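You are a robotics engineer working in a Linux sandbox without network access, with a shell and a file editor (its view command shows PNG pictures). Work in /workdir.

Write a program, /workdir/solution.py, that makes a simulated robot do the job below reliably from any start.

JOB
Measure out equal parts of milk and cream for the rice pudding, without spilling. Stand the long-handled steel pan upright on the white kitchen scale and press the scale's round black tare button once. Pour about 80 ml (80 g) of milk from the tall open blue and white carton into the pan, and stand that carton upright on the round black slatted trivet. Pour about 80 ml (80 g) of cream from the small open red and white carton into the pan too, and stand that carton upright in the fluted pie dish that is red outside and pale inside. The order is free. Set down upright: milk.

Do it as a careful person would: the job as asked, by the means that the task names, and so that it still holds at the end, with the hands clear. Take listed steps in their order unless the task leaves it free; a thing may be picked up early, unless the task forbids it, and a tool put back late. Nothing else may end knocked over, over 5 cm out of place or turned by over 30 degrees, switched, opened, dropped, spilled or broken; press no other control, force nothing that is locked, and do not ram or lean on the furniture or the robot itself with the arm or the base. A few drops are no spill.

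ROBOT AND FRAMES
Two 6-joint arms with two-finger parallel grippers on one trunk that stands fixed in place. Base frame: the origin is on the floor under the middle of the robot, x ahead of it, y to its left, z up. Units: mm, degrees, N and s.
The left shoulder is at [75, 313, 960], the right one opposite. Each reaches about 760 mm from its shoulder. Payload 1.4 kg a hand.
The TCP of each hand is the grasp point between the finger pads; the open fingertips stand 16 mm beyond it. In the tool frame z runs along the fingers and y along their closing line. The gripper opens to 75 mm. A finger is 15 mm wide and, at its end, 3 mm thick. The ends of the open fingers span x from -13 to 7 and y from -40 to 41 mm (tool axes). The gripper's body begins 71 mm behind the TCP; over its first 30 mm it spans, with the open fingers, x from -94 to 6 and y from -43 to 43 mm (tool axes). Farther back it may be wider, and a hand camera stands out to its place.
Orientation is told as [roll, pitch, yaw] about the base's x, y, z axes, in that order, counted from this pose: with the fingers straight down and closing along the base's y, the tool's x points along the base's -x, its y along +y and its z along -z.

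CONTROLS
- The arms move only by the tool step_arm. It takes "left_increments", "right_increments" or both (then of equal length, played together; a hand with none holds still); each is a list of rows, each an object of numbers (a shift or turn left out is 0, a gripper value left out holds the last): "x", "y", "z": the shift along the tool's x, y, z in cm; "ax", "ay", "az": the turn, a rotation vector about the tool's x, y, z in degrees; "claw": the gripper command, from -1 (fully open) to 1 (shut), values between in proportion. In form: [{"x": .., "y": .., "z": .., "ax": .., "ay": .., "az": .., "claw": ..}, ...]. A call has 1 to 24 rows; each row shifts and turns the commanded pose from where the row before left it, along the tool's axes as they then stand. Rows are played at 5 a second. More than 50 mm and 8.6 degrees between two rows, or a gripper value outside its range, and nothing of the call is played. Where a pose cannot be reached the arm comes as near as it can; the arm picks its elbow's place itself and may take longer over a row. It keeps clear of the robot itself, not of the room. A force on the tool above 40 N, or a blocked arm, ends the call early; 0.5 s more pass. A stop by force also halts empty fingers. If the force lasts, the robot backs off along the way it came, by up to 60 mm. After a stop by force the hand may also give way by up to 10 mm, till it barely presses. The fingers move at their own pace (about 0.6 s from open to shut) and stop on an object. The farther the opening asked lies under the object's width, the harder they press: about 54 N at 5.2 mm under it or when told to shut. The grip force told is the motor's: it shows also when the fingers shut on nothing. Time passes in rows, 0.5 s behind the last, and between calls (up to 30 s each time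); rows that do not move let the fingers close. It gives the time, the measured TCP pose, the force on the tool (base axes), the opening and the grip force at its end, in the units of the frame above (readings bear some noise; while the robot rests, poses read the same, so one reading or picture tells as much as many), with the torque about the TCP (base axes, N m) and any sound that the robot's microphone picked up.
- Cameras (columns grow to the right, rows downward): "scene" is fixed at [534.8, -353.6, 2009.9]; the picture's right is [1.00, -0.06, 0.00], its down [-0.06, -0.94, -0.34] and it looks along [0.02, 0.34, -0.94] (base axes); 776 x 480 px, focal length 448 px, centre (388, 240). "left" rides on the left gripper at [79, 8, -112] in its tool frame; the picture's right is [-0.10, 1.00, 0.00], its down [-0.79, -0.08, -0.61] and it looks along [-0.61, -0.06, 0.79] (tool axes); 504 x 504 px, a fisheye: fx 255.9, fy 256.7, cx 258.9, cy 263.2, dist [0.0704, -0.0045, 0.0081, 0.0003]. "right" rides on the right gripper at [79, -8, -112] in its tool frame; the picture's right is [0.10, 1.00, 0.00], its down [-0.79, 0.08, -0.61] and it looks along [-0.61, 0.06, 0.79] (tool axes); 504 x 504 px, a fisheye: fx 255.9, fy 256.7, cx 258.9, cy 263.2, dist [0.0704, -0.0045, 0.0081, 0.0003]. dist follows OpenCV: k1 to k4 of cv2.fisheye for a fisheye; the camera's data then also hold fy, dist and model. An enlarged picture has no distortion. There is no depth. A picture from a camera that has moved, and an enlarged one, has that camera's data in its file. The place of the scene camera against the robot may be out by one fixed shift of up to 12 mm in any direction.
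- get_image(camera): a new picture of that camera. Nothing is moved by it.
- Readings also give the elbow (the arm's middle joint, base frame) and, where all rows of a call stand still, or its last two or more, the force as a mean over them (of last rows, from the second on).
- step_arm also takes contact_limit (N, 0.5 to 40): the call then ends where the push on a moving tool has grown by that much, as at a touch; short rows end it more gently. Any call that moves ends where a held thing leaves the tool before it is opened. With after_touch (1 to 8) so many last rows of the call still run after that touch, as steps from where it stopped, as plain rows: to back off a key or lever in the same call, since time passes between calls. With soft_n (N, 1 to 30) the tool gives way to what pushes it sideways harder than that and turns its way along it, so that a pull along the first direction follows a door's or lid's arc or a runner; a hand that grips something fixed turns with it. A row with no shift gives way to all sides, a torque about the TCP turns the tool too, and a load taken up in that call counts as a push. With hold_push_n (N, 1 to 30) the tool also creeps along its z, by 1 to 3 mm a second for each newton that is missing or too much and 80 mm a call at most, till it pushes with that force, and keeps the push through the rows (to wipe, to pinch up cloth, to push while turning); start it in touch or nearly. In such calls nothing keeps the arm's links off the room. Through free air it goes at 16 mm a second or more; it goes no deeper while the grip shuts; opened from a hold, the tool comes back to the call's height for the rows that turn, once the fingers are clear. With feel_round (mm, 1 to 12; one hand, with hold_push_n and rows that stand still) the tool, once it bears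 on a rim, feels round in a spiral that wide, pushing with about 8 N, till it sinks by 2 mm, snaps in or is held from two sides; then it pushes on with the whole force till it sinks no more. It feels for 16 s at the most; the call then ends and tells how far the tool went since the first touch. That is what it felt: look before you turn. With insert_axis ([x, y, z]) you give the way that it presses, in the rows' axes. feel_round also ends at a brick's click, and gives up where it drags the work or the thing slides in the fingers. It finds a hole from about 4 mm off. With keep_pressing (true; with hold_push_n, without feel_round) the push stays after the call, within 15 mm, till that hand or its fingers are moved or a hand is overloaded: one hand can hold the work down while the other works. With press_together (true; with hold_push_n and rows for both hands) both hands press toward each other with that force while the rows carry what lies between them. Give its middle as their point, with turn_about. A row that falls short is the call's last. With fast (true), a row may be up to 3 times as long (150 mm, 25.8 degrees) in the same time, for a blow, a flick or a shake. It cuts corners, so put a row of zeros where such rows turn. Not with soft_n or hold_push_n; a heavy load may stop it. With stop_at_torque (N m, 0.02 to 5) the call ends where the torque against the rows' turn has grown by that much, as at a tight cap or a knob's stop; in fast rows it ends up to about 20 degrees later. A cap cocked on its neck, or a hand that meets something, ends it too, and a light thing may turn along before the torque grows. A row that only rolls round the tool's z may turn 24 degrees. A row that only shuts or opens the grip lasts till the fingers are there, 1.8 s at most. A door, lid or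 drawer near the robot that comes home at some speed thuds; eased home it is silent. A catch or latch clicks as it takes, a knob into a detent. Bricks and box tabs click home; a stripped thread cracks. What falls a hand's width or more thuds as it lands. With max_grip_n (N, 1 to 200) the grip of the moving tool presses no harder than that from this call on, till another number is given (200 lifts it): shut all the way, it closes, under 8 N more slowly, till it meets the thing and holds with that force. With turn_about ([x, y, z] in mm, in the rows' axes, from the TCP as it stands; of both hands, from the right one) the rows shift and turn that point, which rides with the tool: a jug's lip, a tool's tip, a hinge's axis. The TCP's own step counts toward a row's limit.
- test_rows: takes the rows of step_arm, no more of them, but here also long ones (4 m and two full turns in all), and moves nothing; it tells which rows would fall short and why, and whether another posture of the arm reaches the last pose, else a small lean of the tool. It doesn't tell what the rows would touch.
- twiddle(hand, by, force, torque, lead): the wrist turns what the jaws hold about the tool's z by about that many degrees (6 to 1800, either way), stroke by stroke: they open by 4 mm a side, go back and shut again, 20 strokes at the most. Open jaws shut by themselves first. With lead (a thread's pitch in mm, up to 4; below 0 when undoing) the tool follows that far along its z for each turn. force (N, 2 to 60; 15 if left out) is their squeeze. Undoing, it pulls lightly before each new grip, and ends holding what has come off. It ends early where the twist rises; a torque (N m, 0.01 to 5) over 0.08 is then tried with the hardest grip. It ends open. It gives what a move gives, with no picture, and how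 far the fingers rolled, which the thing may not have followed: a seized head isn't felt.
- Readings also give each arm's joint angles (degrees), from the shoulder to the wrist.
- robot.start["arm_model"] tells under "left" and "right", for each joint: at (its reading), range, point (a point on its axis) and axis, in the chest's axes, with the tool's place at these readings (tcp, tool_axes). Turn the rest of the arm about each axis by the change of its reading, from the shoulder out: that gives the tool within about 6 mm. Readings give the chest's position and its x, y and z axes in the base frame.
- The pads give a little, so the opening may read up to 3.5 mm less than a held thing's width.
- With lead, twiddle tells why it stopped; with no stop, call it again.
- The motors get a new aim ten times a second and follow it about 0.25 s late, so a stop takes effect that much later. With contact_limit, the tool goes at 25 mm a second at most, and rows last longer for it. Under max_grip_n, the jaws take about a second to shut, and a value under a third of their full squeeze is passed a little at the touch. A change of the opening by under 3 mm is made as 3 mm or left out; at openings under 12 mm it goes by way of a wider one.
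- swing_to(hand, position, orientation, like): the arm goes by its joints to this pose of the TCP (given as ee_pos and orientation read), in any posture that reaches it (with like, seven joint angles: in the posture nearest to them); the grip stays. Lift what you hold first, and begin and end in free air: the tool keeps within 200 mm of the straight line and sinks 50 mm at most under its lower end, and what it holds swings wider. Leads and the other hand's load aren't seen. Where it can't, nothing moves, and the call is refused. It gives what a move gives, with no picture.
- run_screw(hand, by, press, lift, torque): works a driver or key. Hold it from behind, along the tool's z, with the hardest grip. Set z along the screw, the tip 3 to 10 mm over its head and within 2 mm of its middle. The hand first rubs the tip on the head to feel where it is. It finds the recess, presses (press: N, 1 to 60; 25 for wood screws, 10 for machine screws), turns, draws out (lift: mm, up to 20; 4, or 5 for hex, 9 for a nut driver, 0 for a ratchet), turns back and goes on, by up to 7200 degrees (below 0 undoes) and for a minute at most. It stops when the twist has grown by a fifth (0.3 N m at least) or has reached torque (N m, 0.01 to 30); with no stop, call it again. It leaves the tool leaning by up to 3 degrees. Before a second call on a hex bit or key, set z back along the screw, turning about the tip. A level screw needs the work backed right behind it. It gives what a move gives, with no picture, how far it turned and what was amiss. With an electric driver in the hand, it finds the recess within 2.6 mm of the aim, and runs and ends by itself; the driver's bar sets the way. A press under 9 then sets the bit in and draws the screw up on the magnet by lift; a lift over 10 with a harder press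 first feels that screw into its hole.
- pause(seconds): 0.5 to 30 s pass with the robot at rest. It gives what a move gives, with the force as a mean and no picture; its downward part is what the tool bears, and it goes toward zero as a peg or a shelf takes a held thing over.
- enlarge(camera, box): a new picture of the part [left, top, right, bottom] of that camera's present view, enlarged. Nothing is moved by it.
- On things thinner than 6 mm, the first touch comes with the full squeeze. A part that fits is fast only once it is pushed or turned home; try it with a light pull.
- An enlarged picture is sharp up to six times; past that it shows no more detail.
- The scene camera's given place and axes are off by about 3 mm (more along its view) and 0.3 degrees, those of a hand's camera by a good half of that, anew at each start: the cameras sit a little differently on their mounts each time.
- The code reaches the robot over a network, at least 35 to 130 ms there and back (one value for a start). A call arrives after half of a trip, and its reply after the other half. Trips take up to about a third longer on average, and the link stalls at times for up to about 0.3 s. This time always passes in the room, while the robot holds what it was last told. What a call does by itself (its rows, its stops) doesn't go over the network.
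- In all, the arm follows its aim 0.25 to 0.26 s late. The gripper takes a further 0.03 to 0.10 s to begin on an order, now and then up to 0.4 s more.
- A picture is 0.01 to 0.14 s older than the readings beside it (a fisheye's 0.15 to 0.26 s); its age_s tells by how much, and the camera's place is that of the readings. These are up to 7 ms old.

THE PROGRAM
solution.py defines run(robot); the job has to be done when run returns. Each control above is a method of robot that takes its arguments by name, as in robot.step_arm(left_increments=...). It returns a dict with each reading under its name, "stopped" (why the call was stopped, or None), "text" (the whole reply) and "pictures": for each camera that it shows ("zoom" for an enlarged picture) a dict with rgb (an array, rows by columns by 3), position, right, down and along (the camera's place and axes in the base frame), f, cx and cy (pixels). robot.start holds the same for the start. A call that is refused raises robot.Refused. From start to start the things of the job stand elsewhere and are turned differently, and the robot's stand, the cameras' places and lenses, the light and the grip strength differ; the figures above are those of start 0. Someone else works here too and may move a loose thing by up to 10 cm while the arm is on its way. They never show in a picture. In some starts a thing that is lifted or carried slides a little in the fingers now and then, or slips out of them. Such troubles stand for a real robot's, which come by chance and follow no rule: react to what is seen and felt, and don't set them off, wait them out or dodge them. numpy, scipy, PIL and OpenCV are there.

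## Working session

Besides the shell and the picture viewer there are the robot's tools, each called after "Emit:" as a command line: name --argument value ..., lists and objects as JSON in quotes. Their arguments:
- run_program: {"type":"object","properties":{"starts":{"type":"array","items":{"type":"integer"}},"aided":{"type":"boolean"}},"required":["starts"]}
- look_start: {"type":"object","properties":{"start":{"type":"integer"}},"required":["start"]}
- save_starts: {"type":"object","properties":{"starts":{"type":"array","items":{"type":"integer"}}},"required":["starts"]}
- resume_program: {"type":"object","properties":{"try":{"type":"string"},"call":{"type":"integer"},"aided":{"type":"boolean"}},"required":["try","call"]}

Start 0 reads:
time: 0.0
left_ee_pos: [316.7, 547.0, 885.7]
left_orientation: [0.7, -0.7, 0.4]
left_wrist_force: [-0.5, 0.1, -0.4]
left_ft_torque: [0.05, -0.01, -0.03]
left_finger_gap: 75.0
left_grasp_force: 0.0
left_joint angles: [-39.4, 27.6, 0.0, 91.6, 59.8, 90.1, -39.0]
left_elbow: [170.0, 389.9, 1194.0]
right_ee_pos: [306.6, -302.5, 884.6]
right_orientation: [-0.4, -0.3, -0.1]
right_wrist_force: [-0.7, -0.4, 0.7]
right_ft_torque: [-0.01, -0.04, -0.01]
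right_finger_gap: 75.0
right_grasp_force: 0.2
right_joint angles: [-0.3, 8.0, 0.0, 118.3, 53.5, 90.4, -0.2]
right_elbow: [117.1, -300.0, 1221.0]
chest position: [0.0, 0.1, 959.9]
chest axes: [[1.0, 0.0, 0.0], [0.0, 1.0, 0.0], [0.0, 0.0, 1.0]]
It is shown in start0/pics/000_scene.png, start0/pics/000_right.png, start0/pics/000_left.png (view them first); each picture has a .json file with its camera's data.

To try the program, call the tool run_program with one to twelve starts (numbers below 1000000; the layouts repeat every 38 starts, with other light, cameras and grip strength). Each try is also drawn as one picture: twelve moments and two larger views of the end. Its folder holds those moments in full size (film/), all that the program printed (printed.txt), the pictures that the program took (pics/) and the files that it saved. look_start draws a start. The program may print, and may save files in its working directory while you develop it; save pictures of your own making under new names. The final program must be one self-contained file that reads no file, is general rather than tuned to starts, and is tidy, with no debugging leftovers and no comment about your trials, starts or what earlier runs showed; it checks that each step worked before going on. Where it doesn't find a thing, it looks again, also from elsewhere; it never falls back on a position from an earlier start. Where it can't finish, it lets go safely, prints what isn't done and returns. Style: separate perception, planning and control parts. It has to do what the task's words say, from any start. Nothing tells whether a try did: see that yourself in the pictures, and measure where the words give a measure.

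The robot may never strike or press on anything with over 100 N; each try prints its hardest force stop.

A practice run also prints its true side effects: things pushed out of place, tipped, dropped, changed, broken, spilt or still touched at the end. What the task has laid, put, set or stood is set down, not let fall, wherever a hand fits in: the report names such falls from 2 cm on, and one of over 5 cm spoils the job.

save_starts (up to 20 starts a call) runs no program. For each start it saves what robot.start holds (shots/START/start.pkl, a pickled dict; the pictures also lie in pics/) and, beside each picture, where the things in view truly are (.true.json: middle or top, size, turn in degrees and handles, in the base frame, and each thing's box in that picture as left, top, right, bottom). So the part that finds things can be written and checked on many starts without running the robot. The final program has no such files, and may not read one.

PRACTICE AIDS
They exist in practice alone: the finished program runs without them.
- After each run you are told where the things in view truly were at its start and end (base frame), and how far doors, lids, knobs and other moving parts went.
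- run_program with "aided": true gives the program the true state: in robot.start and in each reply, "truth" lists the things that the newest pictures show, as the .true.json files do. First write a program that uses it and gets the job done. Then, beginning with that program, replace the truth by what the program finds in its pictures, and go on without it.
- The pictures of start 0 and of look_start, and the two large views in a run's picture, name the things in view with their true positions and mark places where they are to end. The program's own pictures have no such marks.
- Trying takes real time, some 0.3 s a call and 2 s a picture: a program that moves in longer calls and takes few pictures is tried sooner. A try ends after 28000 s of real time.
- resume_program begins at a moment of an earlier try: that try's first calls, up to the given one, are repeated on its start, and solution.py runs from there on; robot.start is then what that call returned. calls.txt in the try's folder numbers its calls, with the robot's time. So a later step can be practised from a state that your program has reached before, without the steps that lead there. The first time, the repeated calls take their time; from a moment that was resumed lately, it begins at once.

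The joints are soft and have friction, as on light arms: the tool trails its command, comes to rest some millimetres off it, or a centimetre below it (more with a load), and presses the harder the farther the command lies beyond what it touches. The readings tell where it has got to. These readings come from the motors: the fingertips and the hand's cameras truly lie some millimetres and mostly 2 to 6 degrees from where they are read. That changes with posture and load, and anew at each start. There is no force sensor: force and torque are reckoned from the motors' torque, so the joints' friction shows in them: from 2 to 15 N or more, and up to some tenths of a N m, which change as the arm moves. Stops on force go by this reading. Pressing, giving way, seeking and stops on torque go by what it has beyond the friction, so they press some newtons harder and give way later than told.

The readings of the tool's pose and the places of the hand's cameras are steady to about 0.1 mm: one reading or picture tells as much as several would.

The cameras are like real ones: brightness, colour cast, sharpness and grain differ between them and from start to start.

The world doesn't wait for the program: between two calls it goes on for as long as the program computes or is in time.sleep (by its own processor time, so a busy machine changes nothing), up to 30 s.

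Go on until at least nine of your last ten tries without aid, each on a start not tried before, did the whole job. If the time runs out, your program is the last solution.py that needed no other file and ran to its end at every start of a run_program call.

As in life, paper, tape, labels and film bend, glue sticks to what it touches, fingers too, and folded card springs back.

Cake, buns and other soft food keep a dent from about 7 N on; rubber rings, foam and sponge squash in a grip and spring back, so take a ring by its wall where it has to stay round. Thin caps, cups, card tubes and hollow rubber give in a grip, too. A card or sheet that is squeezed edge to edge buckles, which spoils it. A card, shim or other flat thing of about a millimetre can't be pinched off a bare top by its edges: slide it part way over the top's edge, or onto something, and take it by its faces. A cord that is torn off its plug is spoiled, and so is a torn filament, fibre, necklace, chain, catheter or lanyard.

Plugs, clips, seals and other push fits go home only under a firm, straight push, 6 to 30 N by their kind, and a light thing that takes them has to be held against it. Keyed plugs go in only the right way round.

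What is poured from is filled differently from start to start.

```bash
cd /workdir; ls -laR . | head -50; cat start0/pics/*.json; nproc; free -g; python3 -c "import sys,cv2,scipy,numpy;print(sys.version,cv2.__version__,scipy.__version__,numpy.__version__)"; pip list 2>/dev/null
```

```text
.:
total 16
drwxr-xr-x  4 agent agent 4096 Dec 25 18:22 .
drwxr-xr-x 22 root  root  4096 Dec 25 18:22 ..
drwxr-xr-x  2 agent agent 4096 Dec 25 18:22 pics
drwxr-xr-x  3 agent agent 4096 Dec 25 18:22 start0

./pics:
total 8
drwxr-xr-x 2 agent agent 4096 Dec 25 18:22 .
drwxr-xr-x 4 agent agent 4096 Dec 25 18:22 ..

./start0:
total 12
drwxr-xr-x 3 agent agent 4096 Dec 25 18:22 .
drwxr-xr-x 4 agent agent 4096 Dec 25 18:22 ..
drwxr-xr-x 2 agent agent 4096 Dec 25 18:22 pics

./start0/pics:
total 1284
drwxr-xr-x 2 agent agent   4096 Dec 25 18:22 .
drwxr-xr-x 3 agent agent   4096 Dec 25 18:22 ..
-rw-r--r-- 1 agent agent    272 Jan  1  1970 000_left.json
-rw-r--r-- 1 agent agent 323278 Jan  1  1970 000_left.png
-rw-r--r-- 1 agent agent    272 Jan  1  1970 000_right.json
-rw-r--r-- 1 agent agent 348516 Jan  1  1970 000_right.png
-rw-r--r-- 1 agent agent    197 Jan  1  1970 000_scene.json
-rw-r--r-- 1 agent agent 614515 Jan  1  1970 000_scene.png
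{"position": [236.4, 553.7, 997.5], "right": [0.0897, 0.9958, 0.0142], "down": [0.7804, -0.0791, 0.6202], "along": [0.6188, -0.0445, -0.7844], "f": 255.9, "cx": 258.9, "cy": 263.2, "fy": 256.7, "dist": [0.0704, -0.0045, 0.0081, 0.0003], "model": "fisheye", "age_s": 0.205}{"position": [227.1, -310.2, 995.1], "right": [-0.0974, 0.9952, -0.0059], "down": [0.7839, 0.0804, 0.6158], "along": [0.6133, 0.0552, -0.788], "f": 255.9, "cx": 258.9, "cy": 263.2, "fy": 256.7, "dist": [0.0704, -0.0045, 0.0081, 0.0003], "model": "fisheye", "age_s": 0.237}{"position": [534.8, -353.6, 2009.9], "right": [0.9982, -0.0605, 0.0], "down": [-0.0568, -0.9379, -0.3421], "along": [0.0207, 0.3415, -0.9397], "f": 447.7, "cx": 388.0, "cy": 240.0, "age_s": 0.122}2
               total        used        free      shared  buff/cache   available
Mem:               3           0           3           0           0           3
Swap:              0           0           0
3.13.15 (main, Aug  5 2026, 12:25:43) [GCC 15.3.0] 4.12.0 1.16.1 2.3.5
```

View /workdir/start0/pics/000_scene.png

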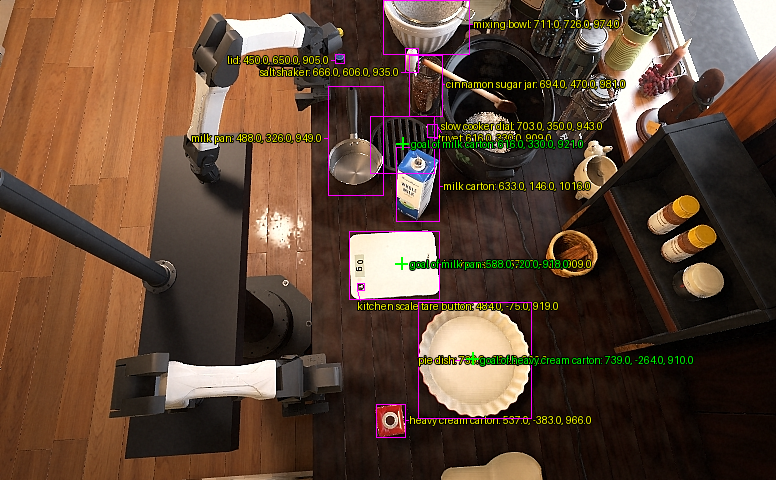

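View /workdir/start0/pics/000_right.png

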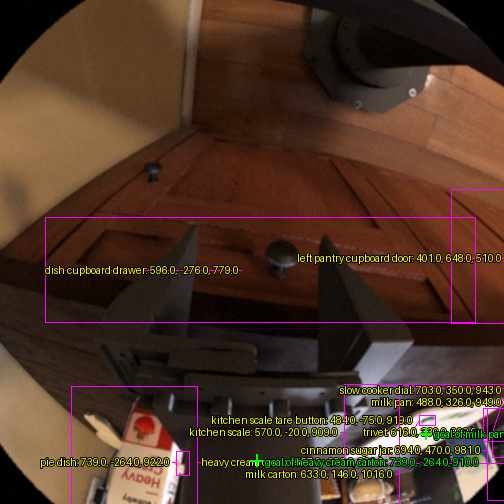

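View /workdir/start0/pics/000_left.png

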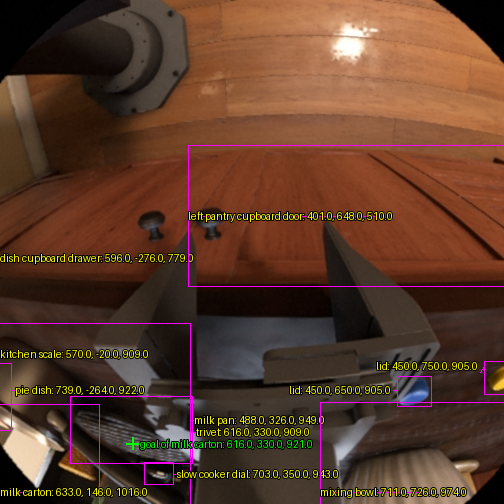

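Emit:
save_starts --starts '[0,1,2,3,4,5,6,7,8,9,10,11,12,13,14,15,16,17,18,19]'

```text
shots/0: start.pkl, pics/000_scene.true.json, pics/000_right.true.json, pics/000_left.true.json
shots/1: start.pkl, pics/000_scene.true.json, pics/000_right.true.json, pics/000_left.true.json
shots/2: start.pkl, pics/000_scene.true.json, pics/000_right.true.json, pics/000_left.true.json
shots/3: start.pkl, pics/000_scene.true.json, pics/000_right.true.json, pics/000_left.true.json
shots/4: start.pkl, pics/000_scene.true.json, pics/000_right.true.json, pics/000_left.true.json
shots/5: start.pkl, pics/000_scene.true.json, pics/000_right.true.json, pics/000_left.true.json
shots/6: start.pkl, pics/000_scene.true.json, pics/000_right.true.json, pics/000_left.true.json
shots/7: start.pkl, pics/000_scene.true.json, pics/000_right.true.json, pics/000_left.true.json
shots/8: start.pkl, pics/000_scene.true.json, pics/000_right.true.json, pics/000_left.true.json
shots/9: start.pkl, pics/000_scene.true.json, pics/000_right.true.json, pics/000_left.true.json
shots/10: start.pkl, pics/000_scene.true.json, pics/000_right.true.json, pics/000_left.true.json
shots/11: start.pkl, pics/000_scene.true.json, pics/000_right.true.json, pics/000_left.true.json
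shots/12: start.pkl, pics/000_scene.true.json, pics/000_right.true.json, pics/000_left.true.json
shots/13: start.pkl, pics/000_scene.true.json, pics/000_right.true.json, pics/000_left.true.json
shots/14: start.pkl, pics/000_scene.true.json, pics/000_right.true.json, pics/000_left.true.json
shots/15: start.pkl, pics/000_scene.true.json, pics/000_right.true.json, pics/000_left.true.json
shots/16: start.pkl, pics/000_scene.true.json, pics/000_right.true.json, pics/000_left.true.json
shots/17: start.pkl, pics/000_scene.true.json, pics/000_right.true.json, pics/000_left.true.json
shots/18: start.pkl, pics/000_scene.true.json, pics/000_right.true.json, pics/000_left.true.json
shots/19: start.pkl, pics/000_scene.true.json, pics/000_right.true.json, pics/000_left.true.json
```

```bash
cd /workdir; ls -R shots/0; cat shots/0/pics/000_scene.true.json; python3 -c "
import pickle,pprint
d=pickle.load(open('shots/0/start.pkl','rb'))
for k,v in d.items():
    if k=='pictures':
        for c,p in v.items(): print(c,{a:(b if a!='rgb' else b.shape) for a,b in p.items()})
    else:
        print(k,':'); pprint.pprint(v,width=200)
"
```

```text
shots/0:
pics
start.pkl

shots/0/pics:
000_left.json
000_left.png
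000_left.true.json
000_right.json
000_right.png
000_right.true.json
000_scene.json
000_scene.png
000_scene.true.json
{"time_s": 0.0, "things": [{"name": "milk pan", "centre": [488.0, 326.0, 949.0], "size": [288.0, 145.0, 98.0], "yaw": 90.0, "tilt": 0, "foot_top_z": [900.0, 998.0], "handles": [[485.0, 411.0, 976.0]], "box": [328, 86, 383, 195]}, {"name": "kitchen scale pan", "top": [588.0, -20.0, 918.0], "size": [146.0, 140.0], "yaw": -90.0}, {"name": "kitchen scale tare button", "centre": [484.0, -75.0, 919.0], "handles": [[484.0, -75.0, 921.0]], "moves": "slides", "axis": [0.0, 0.0, -1.0], "now": -0.0, "shut_open": [0.0, 2.0], "box": [357, 283, 364, 290]}, {"name": "milk carton", "centre": [633.0, 146.0, 1016.0], "size": [69.0, 69.0, 233.0], "yaw": -35.0, "tilt": 0, "foot_top_z": [900.0, 1133.0], "box": [396, 147, 439, 221]}, {"name": "trivet", "centre": [616.0, 330.0, 909.0], "size": [180.0, 180.0, 18.0], "yaw": -90.0, "tilt": 0, "foot_top_z": [900.0, 918.0], "box": [370, 116, 434, 173]}, {"name": "heavy cream carton", "centre": [537.0, -383.0, 966.0], "size": [57.0, 57.0, 133.0], "yaw": 95.0, "tilt": 0, "foot_top_z": [900.0, 1033.0], "box": [376, 404, 405, 437]}, {"name": "pie dish", "centre": [739.0, -264.0, 922.0], "size": [252.0, 254.0, 45.0], "yaw": -93.0, "tilt": 0, "foot_top_z": [900.0, 945.0], "box": [418, 302, 531, 418]}, {"name": "lid", "centre": [450.0, 650.0, 905.0], "size": [27.0, 27.0, 11.0], "yaw": -90.0, "tilt": 0, "foot_top_z": [900.0, 911.0], "box": [335, 54, 344, 63]}, {"name": "lid", "centre": [450.0, 750.0, 905.0], "size": [27.0, 27.0, 11.0], "yaw": -90.0, "tilt": 0, "foot_top_z": [900.0, 911.0]}, {"name": "dish cupboard drawer", "centre": [596.0, -276.0, 779.0], "handles": [[368.0, -276.0, 796.0]], "moves": "slides", "axis": [-1.0, 0.0, 0.0], "now":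 -0.0, "shut_open": [0.0, 465.0]}, {"name": "salt shaker", "centre": [666.0, 606.0, 935.0], "size": [38.0, 38.0, 70.0], "yaw": -90.0, "tilt": 0, "foot_top_z": [900.0, 970.0], "box": [405, 48, 418, 72]}, {"name": "cinnamon sugar jar", "centre": [694.0, 470.0, 981.0], "size": [87.0, 87.0, 163.0], "yaw": -90.0, "tilt": 0, "foot_top_z": [900.0, 1063.0], "box": [409, 55, 442, 116]}, {"name": "kitchen scale", "centre": [570.0, -20.0, 909.0], "size": [170.0, 220.0, 18.0], "yaw": -90.0, "tilt": 0, "foot_top_z": [900.0, 918.0], "box": [349, 231, 439, 299]}, {"name": "left pantry cupboard door", "centre": [401.0, 648.0, 510.0], "handles": [[368.0, 460.0, 746.0]], "moves": "turns", "axis": [0.0, 0.0, -1.0], "pivot": [392.0, 871.0, 509.0], "now": 0.0, "shut_open": [0.0, 108.0]}, {"name": "slow cooker dial", "centre": [703.0, 350.0, 943.0], "handles": [[696.0, 350.0, 943.0]], "moves": "turns", "axis": [1.0, 0.0, 0.0], "pivot": [712.0, 350.0, 943.0], "now": 0.0, "shut_open": [0.0, 180.0], "box": [427, 124, 437, 137]}, {"name": "mixing bowl", "centre": [711.0, 726.0, 974.0], "size": [244.0, 240.0, 149.0], "yaw": -90.0, "tilt": 0, "foot_top_z": [900.0, 1049.0], "box": [383, 0, 469, 54]}]}stopped :
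None
text :
('time: 0.0\n'
 'left_ee_pos: [316.7, 547.0, 885.7]\n'
 'left_orientation: [0.7, -0.7, 0.4]\n'
 'left_wrist_force: [-0.5, 0.1, -0.4]\n'
 'left_ft_torque: [0.05, -0.01, -0.03]\n'
 'left_finger_gap: 75.0\n'
 'left_grasp_force: 0.0\n'
 'left_joint angles: [-39.4, 27.6, 0.0, 91.6, 59.8, 90.1, -39.0]\n'
 'left_elbow: [170.0, 389.9, 1194.0]\n'
 'right_ee_pos: [306.6, -302.5, 884.6]\n'
 'right_orientation: [-0.4, -0.3, -0.1]\n'
 'right_wrist_force: [-0.7, -0.4, 0.7]\n'
 'right_ft_torque: [-0.01, -0.04, -0.01]\n'
 'right_finger_gap: 75.0\n'
 'right_grasp_force: 0.2\n'
 'right_joint angles: [-0.3, 8.0, 0.0, 118.3, 53.5, 90.4, -0.2]\n'
 'right_elbow: [117.1, -300.0, 1221.0]\n'
 'chest position: [0.0, 0.1, 959.9]\n'
 'chest axes: [[1.0, 0.0, 0.0], [0.0, 1.0, 0.0], [0.0, 0.0, 1.0]]')
time :
0.0
left_ee_pos :
[316.7, 547.0, 885.7]
left_orientation :
[0.7, -0.7, 0.4]
left_wrist_force :
[-0.5, 0.1, -0.4]
left_ft_torque :
[0.05, -0.01, -0.03]
left_finger_gap :
75.0
left_grasp_force :
0.0
left_joint angles :
[-39.4, 27.6, 0.0, 91.6, 59.8, 90.1, -39.0]
left_elbow :
[170.0, 389.9, 1194.0]
right_ee_pos :
[306.6, -302.5, 884.6]
right_orientation :
[-0.4, -0.3, -0.1]
right_wrist_force :
[-0.7, -0.4, 0.7]
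right_ft_torque :
[-0.01, -0.04, -0.01]
right_finger_gap :
75.0
right_grasp_force :
0.2
right_joint angles :
[-0.3, 8.0, 0.0, 118.3, 53.5, 90.4, -0.2]
right_elbow :
[117.1, -300.0, 1221.0]
chest position :
[0.0, 0.1, 959.9]
chest axes :
[[1.0, 0.0, 0.0], [0.0, 1.0, 0.0], [0.0, 0.0, 1.0]]
scene {'position': array([ 534.8, -353.6, 2009.9]), 'right': array([ 0.9982, -0.0605,  0.    ]), 'down': array([-0.0568, -0.9379, -0.3421]), 'along': array([ 0.0207,  0.3415, -0.9397]), 'f': 447.7, 'cx': 388.0, 'cy': 240.0, 'age_s': 0.122, 'rgb': (480, 776, 3)}
right {'position': array([ 227.1, -310.2,  995.1]), 'right': array([-0.0974,  0.9952, -0.0059]), 'down': array([0.7839, 0.0804, 0.6158]), 'along': array([ 0.6133,  0.0552, -0.788 ]), 'f': 255.9, 'cx': 258.9, 'cy': 263.2, 'fy': 256.7, 'dist': array([ 0.0704, -0.0045,  0.0081,  0.0003]), 'model': 'fisheye', 'age_s': 0.237, 'rgb': (504, 504, 3)}
left {'position': array([236.4, 553.7, 997.5]), 'right': array([0.0897, 0.9958, 0.0142]), 'down': array([ 0.7804, -0.0791,  0.6202]), 'along': array([ 0.6188, -0.0445, -0.7844]), 'f': 255.9, 'cx': 258.9, 'cy': 263.2, 'fy': 256.7, 'dist': array([ 0.0704, -0.0045,  0.0081,  0.0003]), 'model': 'fisheye', 'age_s': 0.205, 'rgb': (504, 504, 3)}
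arm_model :
{'left': {'at': [-39.38, 27.63, 0.0, 91.64, 59.78, 90.12, -39.02],
          'axis': [[0.0, 0.0, -1.0], [-0.6344, 0.773, 0.0], [0.0, 0.0, 0.0], [-0.6344, 0.773, 0.0], [-0.6344, 0.773, 0.0], [0.7729, 0.6344, 0.0166], [-0.0115, -0.0121, 0.9999]],
          'point': [[60.0, 300.0, -40.9], [75.5, 312.7, 0.0], [75.5, 312.7, 0.0], [170.1, 390.4, 233.9], [358.0, 544.6, 166.5], [389.5, 570.4, 93.1], [359.3, 545.8, 57.2]],
          'range': [[-148.0, 173.0], [-88.0, 118.0], [0.0, 0.0], [2.0, 175.0], [-88.0, 88.0], [2.0, 178.0], [-118.0, 118.0]],
          'slides': [False, False, False, False, False, False, False],
          'tcp': [316.8, 547.1, -74.3],
          'tool_axes': [[-0.9999, -0.0061, -0.0115], [-0.0063, 0.9999, 0.0121], [0.0115, 0.0121, -0.9999]]},
 'right': {'at': [-0.3, 7.96, 0.0, 118.3, 53.48, 90.39, -0.23],
           'axis': [[0.0, 0.0, 1.0], [0.0052, 1.0, 0.0], [0.0, 0.0, 0.0], [0.0052, 1.0, 0.0], [0.0052, 1.0, 0.0], [-1.0, 0.0052, -0.0047], [0.0047, -0.0069, -1.0]],
           'point': [[60.0, -300.0, -40.9], [80.0, -300.1, 0.0], [80.0, -300.1, 0.0], [116.6, -300.2, 261.5], [349.6, -301.5, 165.0], [389.5, -301.7, 91.2], [350.1, -301.7, 55.7]],
           'range': [[-148.0, 173.0], [-88.0, 118.0], [0.0, 0.0], [2.0, 175.0], [-88.0, 88.0], [2.0, 178.0], [-118.0, 118.0]],
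           'slides': [False, False, False, False, False, False, False],
           'tcp': [306.7, -302.6, -75.5],
           'tool_axes': [[-1.0, 0.0011, -0.0047], [0.0011, 1.0, -0.0069], [0.0047, -0.0069, -1.0]]}}
```

Emit:
save_starts --starts '[20,21,22,23,24,25,26,27,28,29,30,31,32,33,34,35,36,37,38,39]'

```text
shots/20: start.pkl, pics/000_scene.true.json, pics/000_right.true.json, pics/000_left.true.json
shots/21: start.pkl, pics/000_scene.true.json, pics/000_right.true.json, pics/000_left.true.json
shots/22: start.pkl, pics/000_scene.true.json, pics/000_right.true.json, pics/000_left.true.json
shots/23: start.pkl, pics/000_scene.true.json, pics/000_right.true.json, pics/000_left.true.json
shots/24: start.pkl, pics/000_scene.true.json, pics/000_right.true.json, pics/000_left.true.json
shots/25: start.pkl, pics/000_scene.true.json, pics/000_right.true.json, pics/000_left.true.json
shots/26: start.pkl, pics/000_scene.true.json, pics/000_right.true.json, pics/000_left.true.json
shots/27: start.pkl, pics/000_scene.true.json, pics/000_right.true.json, pics/000_left.true.json
shots/28: start.pkl, pics/000_scene.true.json, pics/000_right.true.json, pics/000_left.true.json
shots/29: start.pkl, pics/000_scene.true.json, pics/000_right.true.json, pics/000_left.true.json
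shots/30: start.pkl, pics/000_scene.true.json, pics/000_right.true.json, pics/000_left.true.json
shots/31: start.pkl, pics/000_scene.true.json, pics/000_right.true.json, pics/000_left.true.json
shots/32: start.pkl, pics/000_scene.true.json, pics/000_right.true.json, pics/000_left.true.json
shots/33: start.pkl, pics/000_scene.true.json, pics/000_right.true.json, pics/000_left.true.json
shots/34: start.pkl, pics/000_scene.true.json, pics/000_right.true.json, pics/000_left.true.json
shots/35: start.pkl, pics/000_scene.true.json, pics/000_right.true.json, pics/000_left.true.json
shots/36: start.pkl, pics/000_scene.true.json, pics/000_right.true.json, pics/000_left.true.json
shots/37: start.pkl, pics/000_scene.true.json, pics/000_right.true.json, pics/000_left.true.json
start 38: the simulator could not run this start; take another
shots/39: start.pkl, pics/000_scene.true.json, pics/000_right.true.json, pics/000_left.true.json
```

```bash
cd /workdir; cat > summ.py <<'E'
import json,pickle,sys,glob,os
for s in sorted(int(x) for x in os.listdir('shots')):
    t=json.load(open(f'shots/{s}/pics/000_scene.true.json'))['things']
    d=pickle.load(open(f'shots/{s}/start.pkl','rb'))
    g={x['name']:x for x in t}
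    out=[]
    for n in ['milk pan','kitchen scale','kitchen scale tare button','milk carton','trivet','heavy cream carton','pie dish']:
        if n in g:
            x=g[n]; out.append(f"{n.split()[-1][:4] if 'carton' not in n else n[:4]}:{[int(v) for v in x['centre']]} {int(x.get('yaw',0))}")
        else: out.append(n+' NONE')
    print(s,' '.join(out))
    print('     cam',d['pictures']['scene']['position'],d['pictures']['scene']['f'],d['pictures']['scene']['along'],'L',d['left_ee_pos'],'R',d['right_ee_pos'], [ (n,g[n]['size']) for n in ['milk pan','milk carton','heavy cream carton','kitchen scale','pie dish','trivet'] if n in g])
E
python3 summ.py
```

```text
0 pan:[488, 326, 949] 90 scal:[570, -20, 909] -90 butt:[484, -75, 919] 0 milk:[633, 146, 1016] -35 triv:[616, 330, 909] -90 heav:[537, -383, 966] 95 dish:[739, -264, 922] -93
     cam [ 534.8 -353.6 2009.9] 447.7 [ 0.0207  0.3415 -0.9397] L [316.7, 547.0, 885.7] R [306.6, -302.5, 884.6] [('milk pan', [288.0, 145.0, 98.0]), ('milk carton', [69.0, 69.0, 233.0]), ('heavy cream carton', [57.0, 57.0, 133.0]), ('kitchen scale', [170.0, 220.0, 18.0]), ('pie dish', [252.0, 254.0, 45.0]), ('trivet', [180.0, 180.0, 18.0])]
1 pan:[483, 325, 949] 90 scal:[570, -20, 909] -90 butt:[484, -75, 919] 0 milk:[615, 172, 1016] 162 triv:[615, 330, 909] -90 heav:[436, -201, 966] 108 dish:[696, -294, 922] -103
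     cam [ 607.8 1082.4 1258.2] 659.4 [-0.1735 -0.9609 -0.2158] L [305.2, 558.1, 887.1] R [306.2, -302.5, 884.4] [('milk pan', [288.0, 145.0, 98.0]), ('milk carton', [69.0, 69.0, 233.0]), ('heavy cream carton', [57.0, 57.0, 133.0]), ('kitchen scale', [170.0, 220.0, 18.0]), ('pie dish', [252.0, 254.0, 45.0]), ('trivet', [180.0, 180.0, 18.0])]
2 pan:[483, 325, 949] 90 scal:[570, -20, 909] -90 butt:[484, -75, 919] 0 milk:[625, 149, 1016] 65 triv:[615, 330, 909] -90 heav:[487, -363, 966] -158 dish:[717, -275, 922] 97
     cam [ 568.9 1055.1 1355.7] 659.4 [-0.1016 -0.9415 -0.3213] L [313.3, 547.2, 887.2] R [305.3, -298.3, 884.0] [('milk pan', [288.0, 145.0, 98.0]), ('milk carton', [69.0, 69.0, 233.0]), ('heavy cream carton', [57.0, 57.0, 133.0]), ('kitchen scale', [170.0, 220.0, 18.0]), ('pie dish', [252.0, 254.0, 45.0]), ('trivet', [180.0, 180.0, 18.0])]
3 pan:[433, 275, 949] 90 scal:[520, -70, 909] -90 butt:[434, -125, 919] 0 milk:[573, 73, 1016] -71 triv:[565, 280, 909] -90 heav:[392, -242, 966] 20 dish:[690, -330, 922] 172
     cam [  36.2   19.3 1492.5] 301.7 [ 0.6216  0.1461 -0.7696] L [306.6, 302.3, 1033.6] R [237.0, -463.0, 1034.6] [('milk pan', [288.0, 145.0, 98.0]), ('milk carton', [69.0, 69.0, 233.0]), ('heavy cream carton', [57.0, 57.0, 133.0]), ('kitchen scale', [170.0, 220.0, 18.0]), ('pie dish', [252.0, 254.0, 45.0]), ('trivet', [180.0, 180.0, 18.0])]
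4 pan:[483, 125, 949] 90 scal:[570, -220, 909] -90 butt:[484, -275, 919] 0 milk:[621, -64, 1016] 13 triv:[615, 130, 909] -90 heav:[460, -391, 966] 166 dish:[735, -462, 922] 86
     cam [ 417.2 1182.2 1299.7] 659.4 [ 0.0953 -0.9771 -0.1904] L [306.0, 300.4, 885.0] R [306.6, -300.5, 884.4] [('milk pan', [288.0, 145.0, 98.0]), ('milk carton', [69.0, 69.0, 233.0]), ('heavy cream carton', [57.0, 57.0, 133.0]), ('kitchen scale', [170.0, 220.0, 18.0]), ('pie dish', [252.0, 254.0, 45.0]), ('trivet', [180.0, 180.0, 18.0])]
5 pan:[483, 325, 949] 90 scal:[570, -20, 909] -90 butt:[484, -75, 919] 0 milk:[558, 122, 1016] 12 triv:[615, 330, 909] -90 heav:[449, -188, 966] 74 dish:[740, -297, 922] 104
     cam [ 577.9 1059.1 1399.1] 659.4 [-0.0957 -0.9298 -0.3555] L [307.9, 553.8, 887.8] R [306.4, -299.3, 884.2] [('milk pan', [288.0, 145.0, 98.0]), ('milk carton', [69.0, 69.0, 233.0]), ('heavy cream carton', [57.0, 57.0, 133.0]), ('kitchen scale', [170.0, 220.0, 18.0]), ('pie dish', [252.0, 254.0, 45.0]), ('trivet', [180.0, 180.0, 18.0])]
6 pan:[483, 325, 949] 90 scal:[570, -20, 909] -90 butt:[484, -75, 919] 0 milk:[624, 149, 1016] 174 triv:[615, 330, 909] -90 heav:[508, -231, 966] 3 dish:[710, -282, 922] -165
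     cam [ 305.5 1008.3 1434. ] 648.9 [ 0.2198 -0.8947 -0.3889] L [308.6, 552.5, 886.4] R [306.1, -300.5, 884.9] [('milk pan', [288.0, 145.0, 98.0]), ('milk carton', [69.0, 69.0, 233.0]), ('heavy cream carton', [57.0, 57.0, 133.0]), ('kitchen scale', [170.0, 220.0, 18.0]), ('pie dish', [252.0, 254.0, 45.0]), ('trivet', [180.0, 180.0, 18.0])]
7 pan:[532, 365, 949] 88 scal:[670, -20, 909] -90 butt:[584, -75, 919] 0 milk:[628, 127, 1016] -157 triv:[715, 330, 909] -90 heav:[525, -182, 966] -172 dish:[740, -309, 922] -87
     cam [1017.3  906.6 1471.4] 659.4 [-0.4897 -0.76   -0.4274] L [305.3, 556.5, 887.3] R [397.0, -301.1, 884.5] [('milk pan', [288.0, 145.0, 98.0]), ('milk carton', [69.0, 69.0, 233.0]), ('heavy cream carton', [57.0, 57.0, 133.0]), ('kitchen scale', [170.0, 220.0, 18.0]), ('pie dish', [252.0, 254.0, 45.0]), ('trivet', [180.0, 180.0, 18.0])]
8 pan:[483, 325, 949] 90 scal:[570, -20, 909] -90 butt:[484, -75, 919] 0 milk:[655, 164, 1016] -89 triv:[615, 330, 909] -90 heav:[498, -328, 966] -159 dish:[746, -300, 922] 84
     cam [ 128.4  939.9 1439.8] 461.3 [ 0.3763 -0.7883 -0.4867] L [311.9, 547.7, 886.7] R [302.7, -298.2, 884.6] [('milk pan', [288.0, 145.0, 98.0]), ('milk carton', [69.0, 69.0, 233.0]), ('heavy cream carton', [57.0, 57.0, 133.0]), ('kitchen scale', [170.0, 220.0, 18.0]), ('pie dish', [252.0, 254.0, 45.0]), ('trivet', [180.0, 180.0, 18.0])]
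9 pan:[483, 325, 949] 90 scal:[570, -20, 909] -90 butt:[484, -75, 919] 0 milk:[646, 140, 1016] -172 triv:[615, 330, 909] -90 heav:[472, -341, 966] -95 dish:[746, -279, 922] 84
     cam [  40.1    7.1 1495.3] 381.6 [ 0.6621  0.0542 -0.7474] L [313.3, 545.2, 888.2] R [306.1, -301.9, 884.8] [('milk pan', [288.0, 145.0, 98.0]), ('milk carton', [69.0, 69.0, 233.0]), ('heavy cream carton', [57.0, 57.0, 133.0]), ('kitchen scale', [170.0, 220.0, 18.0]), ('pie dish', [252.0, 254.0, 45.0]), ('trivet', [180.0, 180.0, 18.0])]
10 pan:[483, 325, 949] 90 scal:[570, -20, 909] -90 butt:[484, -75, 919] 0 milk:[639, 130, 1016] -126 triv:[615, 330, 909] -90 heav:[489, -367, 966] -163 dish:[694, -288, 922] -2
     cam [ 430.5 1371.1 1484. ] 659.4 [ 0.0754 -0.9444 -0.3201] L [319.5, 545.8, 888.6] R [307.5, -298.0, 883.6] [('milk pan', [288.0, 145.0, 98.0]), ('milk carton', [69.0, 69.0, 233.0]), ('heavy cream carton', [57.0, 57.0, 133.0]), ('kitchen scale', [170.0, 220.0, 18.0]), ('pie dish', [252.0, 254.0, 45.0]), ('trivet', [180.0, 180.0, 18.0])]
11 pan:[483, 225, 949] 90 scal:[570, -120, 909] -90 butt:[484, -175, 919] 0 milk:[622, 78, 1016] -119 triv:[615, 230, 909] -90 heav:[464, -336, 966] 75 dish:[737, -377, 922] -86
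     cam [ 446.5  853.2 1451.2] 577.6 [ 0.0824 -0.8944 -0.4396] L [307.4, 297.9, 884.4] R [300.2, -245.5, 884.5] [('milk pan', [288.0, 145.0, 98.0]), ('milk carton', [69.0, 69.0, 233.0]), ('heavy cream carton', [57.0, 57.0, 133.0]), ('kitchen scale', [170.0, 220.0, 18.0]), ('pie dish', [252.0, 254.0, 45.0]), ('trivet', [180.0, 180.0, 18.0])]
12 pan:[483, 325, 949] 90 scal:[570, -20, 909] -90 butt:[484, -75, 919] 0 milk:[618, 169, 1016] -155 triv:[615, 330, 909] -90 heav:[511, -262, 966] -68 dish:[750, -289, 922] 179
     cam [  50.8    7.  1514.8] 313.2 [ 0.8042  0.0576 -0.5915] L [309.1, 553.8, 887.8] R [306.3, -302.5, 884.3] [('milk pan', [288.0, 145.0, 98.0]), ('milk carton', [69.0, 69.0, 233.0]), ('heavy cream carton', [57.0, 57.0, 133.0]), ('kitchen scale', [170.0, 220.0, 18.0]), ('pie dish', [252.0, 254.0, 45.0]), ('trivet', [180.0, 180.0, 18.0])]
13 pan:[483, 325, 949] 90 scal:[570, -20, 909] -90 butt:[484, -75, 919] 0 milk:[625, 137, 1016] -66 triv:[615, 330, 909] -90 heav:[526, -268, 966] -119 dish:[735, -296, 922] -95
     cam [ 170.3   76.3 2052.7] 609.2 [ 0.3464 -0.0369 -0.9374] L [311.3, 550.5, 889.1] R [306.6, -302.1, 884.4] [('milk pan', [288.0, 145.0, 98.0]), ('milk carton', [69.0, 69.0, 233.0]), ('heavy cream carton', [57.0, 57.0, 133.0]), ('kitchen scale', [170.0, 220.0, 18.0]), ('pie dish', [252.0, 254.0, 45.0]), ('trivet', [180.0, 180.0, 18.0])]
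14 pan:[433, 275, 949] 90 scal:[520, -70, 909] -90 butt:[434, -125, 919] 0 milk:[587, 117, 1016] 153 triv:[565, 280, 909] -90 heav:[451, -249, 966] -128 dish:[660, -320, 922] 167
     cam [ 636.   929.7 1371.5] 638.3 [-0.2122 -0.9095 -0.3574] L [306.1, 297.8, 1032.7] R [237.5, -462.5, 1034.3] [('milk pan', [288.0, 145.0, 98.0]), ('milk carton', [69.0, 69.0, 233.0]), ('heavy cream carton', [57.0, 57.0, 133.0]), ('kitchen scale', [170.0, 220.0, 18.0]), ('pie dish', [252.0, 254.0, 45.0]), ('trivet', [180.0, 180.0, 18.0])]
15 pan:[483, 225, 949] 90 scal:[570, -120, 909] -90 butt:[484, -175, 919] 0 milk:[620, 82, 1016] -159 triv:[615, 230, 909] -90 heav:[539, -315, 966] -92 dish:[731, -354, 922] 87
     cam [ -85.7  892.4 1781.1] 650.5 [ 0.4475 -0.6867 -0.5729] L [306.7, 300.1, 885.4] R [307.6, -300.2, 884.4] [('milk pan', [288.0, 145.0, 98.0]), ('milk carton', [69.0, 69.0, 233.0]), ('heavy cream carton', [57.0, 57.0, 133.0]), ('kitchen scale', [170.0, 220.0, 18.0]), ('pie dish', [252.0, 254.0, 45.0]), ('trivet', [180.0, 180.0, 18.0])]
16 pan:[483, 375, 949] 90 kitchen scale NONE butt:[484, -25, 919] 0 milk:[629, 226, 1016] 71 triv:[615, 380, 909] -90 heav:[420, -229, 966] 163 dish:[671, -202, 922] 3
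     cam [ 587.8 1008.8 1483.5] 585.8 [-0.1306 -0.875  -0.4662] L [282.6, 575.3, 887.8] R [291.2, -377.7, 884.3] [('milk pan', [288.0, 145.0, 98.0]), ('milk carton', [69.0, 69.0, 233.0]), ('heavy cream carton', [57.0, 57.0, 133.0]), ('pie dish', [252.0, 254.0, 45.0]), ('trivet', [180.0, 180.0, 18.0])]
17 pan:[483, 325, 949] 90 scal:[570, -20, 909] -90 butt:[484, -75, 919] 0 milk:[613, 120, 1016] 0 triv:[615, 330, 909] -90 heav:[390, -205, 966] 139 dish:[750, -292, 922] -175
     cam [ 297.6 1000.5 1435.6] 642.5 [ 0.2283 -0.8914 -0.3914] L [307.4, 553.4, 887.1] R [293.8, -378.0, 884.8] [('milk pan', [288.0, 145.0, 98.0]), ('milk carton', [69.0, 69.0, 233.0]), ('heavy cream carton', [57.0, 57.0, 133.0]), ('kitchen scale', [170.0, 220.0, 18.0]), ('pie dish', [252.0, 254.0, 45.0]), ('trivet', [180.0, 180.0, 18.0])]
18 pan:[483, 325, 949] 90 scal:[570, -20, 909] -90 butt:[484, -75, 919] 0 milk:[631, 135, 1016] 17 triv:[615, 330, 909] -90 heav:[491, -357, 966] 129 dish:[716, -274, 922] -169
     cam [ 387.8  994.6 1498.4] 610.2 [ 0.1389 -0.8811 -0.452 ] L [313.9, 544.8, 888.6] R [307.1, -302.4, 884.8] [('milk pan', [288.0, 145.0, 98.0]), ('milk carton', [69.0, 69.0, 233.0]), ('heavy cream carton', [57.0, 57.0, 133.0]), ('kitchen scale', [170.0, 220.0, 18.0]), ('pie dish', [252.0, 254.0, 45.0]), ('trivet', [180.0, 180.0, 18.0])]
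19 pan:[483, 325, 949] 90 scal:[570, -20, 909] -90 butt:[484, -75, 919] 0 milk:[627, 157, 1016] -24 triv:[615, 330, 909] -90 heav:[521, -299, 966] -33 dish:[737, -254, 922] -92
     cam [  43.9   16.2 1503.1] 389.8 [ 0.7154  0.129  -0.6867] L [310.3, 552.8, 888.1] R [306.9, -299.0, 884.8] [('milk pan', [288.0, 145.0, 98.0]), ('milk carton', [69.0, 69.0, 233.0]), ('heavy cream carton', [57.0, 57.0, 133.0]), ('kitchen scale', [170.0, 220.0, 18.0]), ('pie dish', [252.0, 254.0, 45.0]), ('trivet', [180.0, 180.0, 18.0])]
20 pan:[483, 225, 949] 90 scal:[570, -120, 909] -90 butt:[484, -175, 919] 0 milk:[628, 38, 1016] -13 triv:[615, 230, 909] -90 heav:[496, -290, 966] 24 dish:[688, -351, 922] -180
     cam [ 344.1  854.3 1374.6] 615.0 [ 0.1993 -0.9085 -0.3673] L [308.8, 300.1, 885.9] R [303.3, -302.2, 884.7] [('milk pan', [288.0, 145.0, 98.0]), ('milk carton', [69.0, 69.0, 233.0]), ('heavy cream carton', [57.0, 57.0, 133.0]), ('kitchen scale', [170.0, 220.0, 18.0]), ('pie dish', [252.0, 254.0, 45.0]), ('trivet', [180.0, 180.0, 18.0])]
21 pan:[483, 325, 949] 90 scal:[570, -20, 909] -90 butt:[484, -75, 919] 0 milk:[627, 175, 1016] -70 triv:[615, 330, 909] -90 heav:[515, -384, 966] 101 dish:[699, -319, 922] 176
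     cam [ 148.   139.6 2045.6] 554.3 [ 0.3548 -0.1152 -0.9278] L [315.5, 546.1, 887.1] R [307.3, -302.4, 884.4] [('milk pan', [288.0, 145.0, 98.0]), ('milk carton', [69.0, 69.0, 233.0]), ('heavy cream carton', [57.0, 57.0, 133.0]), ('kitchen scale', [170.0, 220.0, 18.0]), ('pie dish', [252.0, 254.0, 45.0]), ('trivet', [180.0, 180.0, 18.0])]
22 pan:[483, 325, 949] 90 scal:[570, -20, 909] -90 butt:[484, -75, 919] 0 milk:[632, 161, 1016] -113 triv:[615, 330, 909] -90 heav:[526, -378, 966] -147 dish:[709, -259, 922] 178
     cam [ 494.3 1002.1 1430.2] 620.1 [ 0.0244 -0.9142 -0.4045] L [314.0, 545.7, 888.1] R [309.1, -302.4, 884.8] [('milk pan', [288.0, 145.0, 98.0]), ('milk carton', [69.0, 69.0, 233.0]), ('heavy cream carton', [57.0, 57.0, 133.0]), ('kitchen scale', [170.0, 220.0, 18.0]), ('pie dish', [252.0, 254.0, 45.0]), ('trivet', [180.0, 180.0, 18.0])]
23 pan:[483, 325, 949] 90 scal:[570, -20, 909] -90 butt:[484, -75, 919] 0 milk:[623, 117, 1016] 10 triv:[615, 330, 909] -90 heav:[514, -328, 966] -75 dish:[710, -310, 922] -90
     cam [  49.6    3.8 1511.7] 318.8 [ 0.7858  0.031  -0.6177] L [317.1, 546.2, 886.6] R [306.2, -302.2, 884.4] [('milk pan', [288.0, 145.0, 98.0]), ('milk carton', [69.0, 69.0, 233.0]), ('heavy cream carton', [57.0, 57.0, 133.0]), ('kitchen scale', [170.0, 220.0, 18.0]), ('pie dish', [252.0, 254.0, 45.0]), ('trivet', [180.0, 180.0, 18.0])]
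24 pan:[483, 325, 949] 90 scal:[570, -20, 909] -90 butt:[484, -75, 919] 0 milk:[654, 140, 1016] 100 triv:[615, 330, 909] -90 heav:[464, -298, 966] 130 dish:[732, -324, 922] -1
     cam [ 338.  1359.4 1512.4] 659.4 [ 0.1423 -0.931  -0.3361] L [314.6, 548.6, 887.1] R [299.9, -244.0, 884.3] [('milk pan', [288.0, 145.0, 98.0]), ('milk carton', [69.0, 69.0, 233.0]), ('heavy cream carton', [57.0, 57.0, 133.0]), ('kitchen scale', [170.0, 220.0, 18.0]), ('pie dish', [252.0, 254.0, 45.0]), ('trivet', [180.0, 180.0, 18.0])]
25 pan:[583, 325, 949] 90 scal:[670, -20, 909] -90 butt:[584, -75, 919] 0 milk:[738, 153, 1016] -102 triv:[715, 330, 909] -90 heav:[574, -173, 966] -107 dish:[833, -305, 922] 78
     cam [ 263.  1333.5 1572.9] 659.4 [ 0.236  -0.8991 -0.3686] L [310.5, 553.3, 887.7] R [398.0, -300.8, 884.3] [('milk pan', [288.0, 145.0, 98.0]), ('milk carton', [69.0, 69.0, 233.0]), ('heavy cream carton', [57.0, 57.0, 133.0]), ('kitchen scale', [170.0, 220.0, 18.0]), ('pie dish', [252.0, 254.0, 45.0]), ('trivet', [180.0, 180.0, 18.0])]
26 pan:[485, 375, 949] 90 scal:[570, 30, 909] -90 butt:[484, -25, 919] 0 milk:[644, 196, 1016] -20 triv:[615, 380, 909] -90 heav:[384, -138, 966] 78 dish:[740, -243, 922] 93
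     cam [ 368.5 -259.5 2026.4] 560.1 [ 0.2198  0.3198 -0.9216] L [280.9, 574.4, 886.8] R [307.8, -299.8, 884.3] [('milk pan', [288.0, 145.0, 98.0]), ('milk carton', [69.0, 69.0, 233.0]), ('heavy cream carton', [57.0, 57.0, 133.0]), ('kitchen scale', [170.0, 220.0, 18.0]), ('pie dish', [252.0, 254.0, 45.0]), ('trivet', [180.0, 180.0, 18.0])]
27 pan:[362, 325, 949] 90 scal:[520, -20, 909] -90 butt:[434, -75, 919] 0 milk:[499, 179, 1016] -171 triv:[565, 330, 909] -90 heav:[413, -225, 966] -26 dish:[637, -312, 922] 0
     cam [  43.3   20.1 1503.5] 307.0 [ 0.7119  0.1605 -0.6837] L [308.7, 303.1, 1032.9] R [237.0, -461.9, 1034.4] [('milk pan', [288.0, 145.0, 98.0]), ('milk carton', [69.0, 69.0, 233.0]), ('heavy cream carton', [57.0, 57.0, 133.0]), ('kitchen scale', [170.0, 220.0, 18.0]), ('pie dish', [252.0, 254.0, 45.0]), ('trivet', [180.0, 180.0, 18.0])]
28 pan:[483, 325, 949] 90 scal:[570, -20, 909] -90 butt:[484, -75, 919] 0 milk:[616, 178, 1016] -89 triv:[615, 330, 909] -90 heav:[496, -362, 966] -111 dish:[702, -292, 922] 0
     cam [  33.3   12.9 1487.4] 298.1 [ 0.5823  0.0946 -0.8074] L [303.9, 300.2, 885.0] R [306.6, -300.2, 884.7] [('milk pan', [288.0, 145.0, 98.0]), ('milk carton', [69.0, 69.0, 233.0]), ('heavy cream carton', [57.0, 57.0, 133.0]), ('kitchen scale', [170.0, 220.0, 18.0]), ('pie dish', [252.0, 254.0, 45.0]), ('trivet', [180.0, 180.0, 18.0])]
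29 pan:[424, 227, 949] 85 scal:[570, -70, 909] -90 butt:[484, -125, 919] 0 milk:[603, 117, 1016] 175 triv:[615, 280, 909] -90 heav:[407, -275, 966] 145 dish:[655, -340, 922] 178
     cam [ 738.4 1196.8 1478.9] 659.4 [-0.1891 -0.9189 -0.3462] L [302.3, 300.3, 890.3] R [292.5, -377.4, 884.5] [('milk pan', [288.0, 145.0, 98.0]), ('milk carton', [69.0, 69.0, 233.0]), ('heavy cream carton', [57.0, 57.0, 133.0]), ('kitchen scale', [170.0, 220.0, 18.0]), ('pie dish', [252.0, 254.0, 45.0]), ('trivet', [180.0, 180.0, 18.0])]
30 pan:[583, 325, 949] 90 scal:[670, -20, 909] -90 butt:[584, -75, 919] 0 milk:[706, 186, 1016] 86 triv:[715, 330, 909] -90 heav:[519, -202, 966] 52 dish:[792, -293, 922] 17
     cam [ 445.2 1059.2 1394.5] 659.4 [ 0.1173 -0.9313 -0.3449] L [307.8, 555.0, 896.2] R [400.0, -300.4, 889.8] [('milk pan', [288.0, 145.0, 98.0]), ('milk carton', [69.0, 69.0, 233.0]), ('heavy cream carton', [57.0, 57.0, 133.0]), ('kitchen scale', [170.0, 220.0, 18.0]), ('pie dish', [252.0, 254.0, 45.0]), ('trivet', [180.0, 180.0, 18.0])]
31 pan:[433, 275, 949] 90 scal:[520, -70, 909] -90 butt:[434, -125, 919] 0 milk:[521, 68, 1016] -89 triv:[565, 280, 909] -90 heav:[443, -246, 966] 30 dish:[659, -322, 922] -3
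     cam [  47.4   10.6 1508.2] 311.3 [ 0.7583  0.0859 -0.6462] L [306.0, 300.5, 1031.5] R [238.7, -462.1, 1034.5] [('milk pan', [288.0, 145.0, 98.0]), ('milk carton', [69.0, 69.0, 233.0]), ('heavy cream carton', [57.0, 57.0, 133.0]), ('kitchen scale', [170.0, 220.0, 18.0]), ('pie dish', [252.0, 254.0, 45.0]), ('trivet', [180.0, 180.0, 18.0])]
32 pan:[483, 325, 949] 90 scal:[570, -20, 909] -90 butt:[484, -75, 919] 0 milk:[627, 179, 1016] -22 triv:[615, 330, 909] -90 heav:[502, -276, 966] 54 dish:[717, -291, 922] -89
     cam [  39.7    4.1 1494.5] 288.0 [ 0.6556  0.0317 -0.7544] L [309.9, 554.0, 886.5] R [309.2, -302.2, 885.5] [('milk pan', [288.0, 145.0, 98.0]), ('milk carton', [69.0, 69.0, 233.0]), ('heavy cream carton', [57.0, 57.0, 133.0]), ('kitchen scale', [170.0, 220.0, 18.0]), ('pie dish', [252.0, 254.0, 45.0]), ('trivet', [180.0, 180.0, 18.0])]
33 pan:[483, 325, 949] 90 scal:[570, -20, 909] -90 butt:[484, -75, 919] 0 milk:[649, 149, 1016] 177 triv:[615, 330, 909] -90 heav:[492, -290, 966] -93 dish:[709, -264, 922] 90
     cam [ -56.1  678.4 1642. ] 431.2 [ 0.5159 -0.5571 -0.6508] L [312.2, 551.2, 888.2] R [303.6, -299.1, 884.8] [('milk pan', [288.0, 145.0, 98.0]), ('milk carton', [69.0, 69.0, 233.0]), ('heavy cream carton', [57.0, 57.0, 133.0]), ('kitchen scale', [170.0, 220.0, 18.0]), ('pie dish', [252.0, 254.0, 45.0]), ('trivet', [180.0, 180.0, 18.0])]
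34 pan:[483, 325, 949] 90 scal:[570, -20, 909] -90 butt:[484, -75, 919] 0 milk:[626, 169, 1016] 168 triv:[615, 330, 909] -90 heav:[456, -228, 966] -44 dish:[726, -255, 922] 93
     cam [  42.1   11.6 1498.9] 377.8 [ 0.6887  0.0908 -0.7194] L [306.1, 555.9, 887.4] R [303.3, -299.1, 884.3] [('milk pan', [288.0, 145.0, 98.0]), ('milk carton', [69.0, 69.0, 233.0]), ('heavy cream carton', [57.0, 57.0, 133.0]), ('kitchen scale', [170.0, 220.0, 18.0]), ('pie dish', [252.0, 254.0, 45.0]), ('trivet', [180.0, 180.0, 18.0])]
35 pan:[483, 325, 949] 90 scal:[570, -20, 909] -90 butt:[484, -75, 919] 0 milk:[584, 124, 1016] 93 triv:[615, 330, 909] -90 heav:[510, -178, 966] -2 dish:[734, -298, 922] 84
     cam [ 393.6 1061.9 1320.3] 659.4 [ 0.1341 -0.9496 -0.2832] L [308.5, 553.7, 886.2] R [307.0, -298.1, 884.3] [('milk pan', [288.0, 145.0, 98.0]), ('milk carton', [69.0, 69.0, 233.0]), ('heavy cream carton', [57.0, 57.0, 133.0]), ('kitchen scale', [170.0, 220.0, 18.0]), ('pie dish', [252.0, 254.0, 45.0]), ('trivet', [180.0, 180.0, 18.0])]
36 pan:[433, 325, 949] 90 kitchen scale NONE butt:[434, -75, 919] 0 milk:[595, 164, 1016] -168 triv:[565, 330, 909] -90 heav:[336, -190, 966] 14 dish:[693, -297, 922] -178
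     cam [ 586.3 1312.5 1448.7] 659.4 [-0.0623 -0.9481 -0.3119] L [243.1, 490.9, 1032.0] R [237.1, -462.2, 1034.3] [('milk pan', [288.0, 145.0, 98.0]), ('milk carton', [69.0, 69.0, 233.0]), ('heavy cream carton', [57.0, 57.0, 133.0]), ('pie dish', [252.0, 254.0, 45.0]), ('trivet', [180.0, 180.0, 18.0])]
37 pan:[483, 225, 949] 90 scal:[570, -120, 909] -90 butt:[484, -175, 919] 0 milk:[628, 27, 1016] 25 triv:[615, 230, 909] -90 heav:[485, -358, 966] 148 dish:[685, -401, 922] 169
     cam [ 454.8  859.  1403.3] 589.4 [ 0.0729 -0.9144 -0.3982] L [304.3, 301.1, 891.7] R [306.7, -302.6, 884.5] [('milk pan', [288.0, 145.0, 98.0]), ('milk carton', [69.0, 69.0, 233.0]), ('heavy cream carton', [57.0, 57.0, 133.0]), ('kitchen scale', [170.0, 220.0, 18.0]), ('pie dish', [252.0, 254.0, 45.0]), ('trivet', [180.0, 180.0, 18.0])]
39 pan:[483, 325, 949] 90 scal:[570, -20, 909] -90 butt:[484, -75, 919] 0 milk:[615, 172, 1016] 162 triv:[615, 330, 909] -90 heav:[436, -201, 966] 108 dish:[696, -294, 922] -103
     cam [ 596.8 1287.4 1543.9] 659.4 [-0.0412 -0.923  -0.3826] L [306.0, 300.2, 884.8] R [306.1, -302.5, 884.5] [('milk pan', [288.0, 145.0, 98.0]), ('milk carton', [69.0, 69.0, 233.0]), ('heavy cream carton', [57.0, 57.0, 133.0]), ('kitchen scale', [170.0, 220.0, 18.0]), ('pie dish', [252.0, 254.0, 45.0]), ('trivet', [180.0, 180.0, 18.0])]
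```

```bash
cd /workdir; mkdir -p v; cat > mont.py <<'E'
import sys,cv2,numpy as np
def mont(files,cols,out,scale=1,labels=None):
    ims=[cv2.imread(f) if isinstance(f,str) else f for f in files]
    h=max(i.shape[0] for i in ims); w=max(i.shape[1] for i in ims)
    rows=(len(ims)+cols-1)//cols
    M=np.zeros((rows*h,cols*w,3),np.uint8)
    for k,i in enumerate(ims):
        i=i.copy()
        if labels: cv2.putText(i,str(labels[k]),(5,22),0,0.7,(0,255,255),2)
        M[k//cols*h:k//cols*h+i.shape[0],k%cols*w:k%cols*w+i.shape[1]]=i
    if scale!=1: M=cv2.resize(M,None,fx=scale,fy=scale,interpolation=cv2.INTER_AREA)
    cv2.imwrite(out,M)
if __name__=='__main__':
    mont(sys.argv[4:],int(sys.argv[2]),sys.argv[1],float(sys.argv[3]),[f.split('/')[-1][:-4] for f in sys.argv[4:]])
E
python3 -c "
from mont import *
for n,ss in enumerate([[1,2,3,4,7,8],[9,12,13,15,16,24],[25,27,29,33,36,39]]):
    mont([f'shots/{s}/pics/000_scene.png' for s in ss],2,f'v/m{n}.png',1,ss)
"
```

```text
(no output)
```

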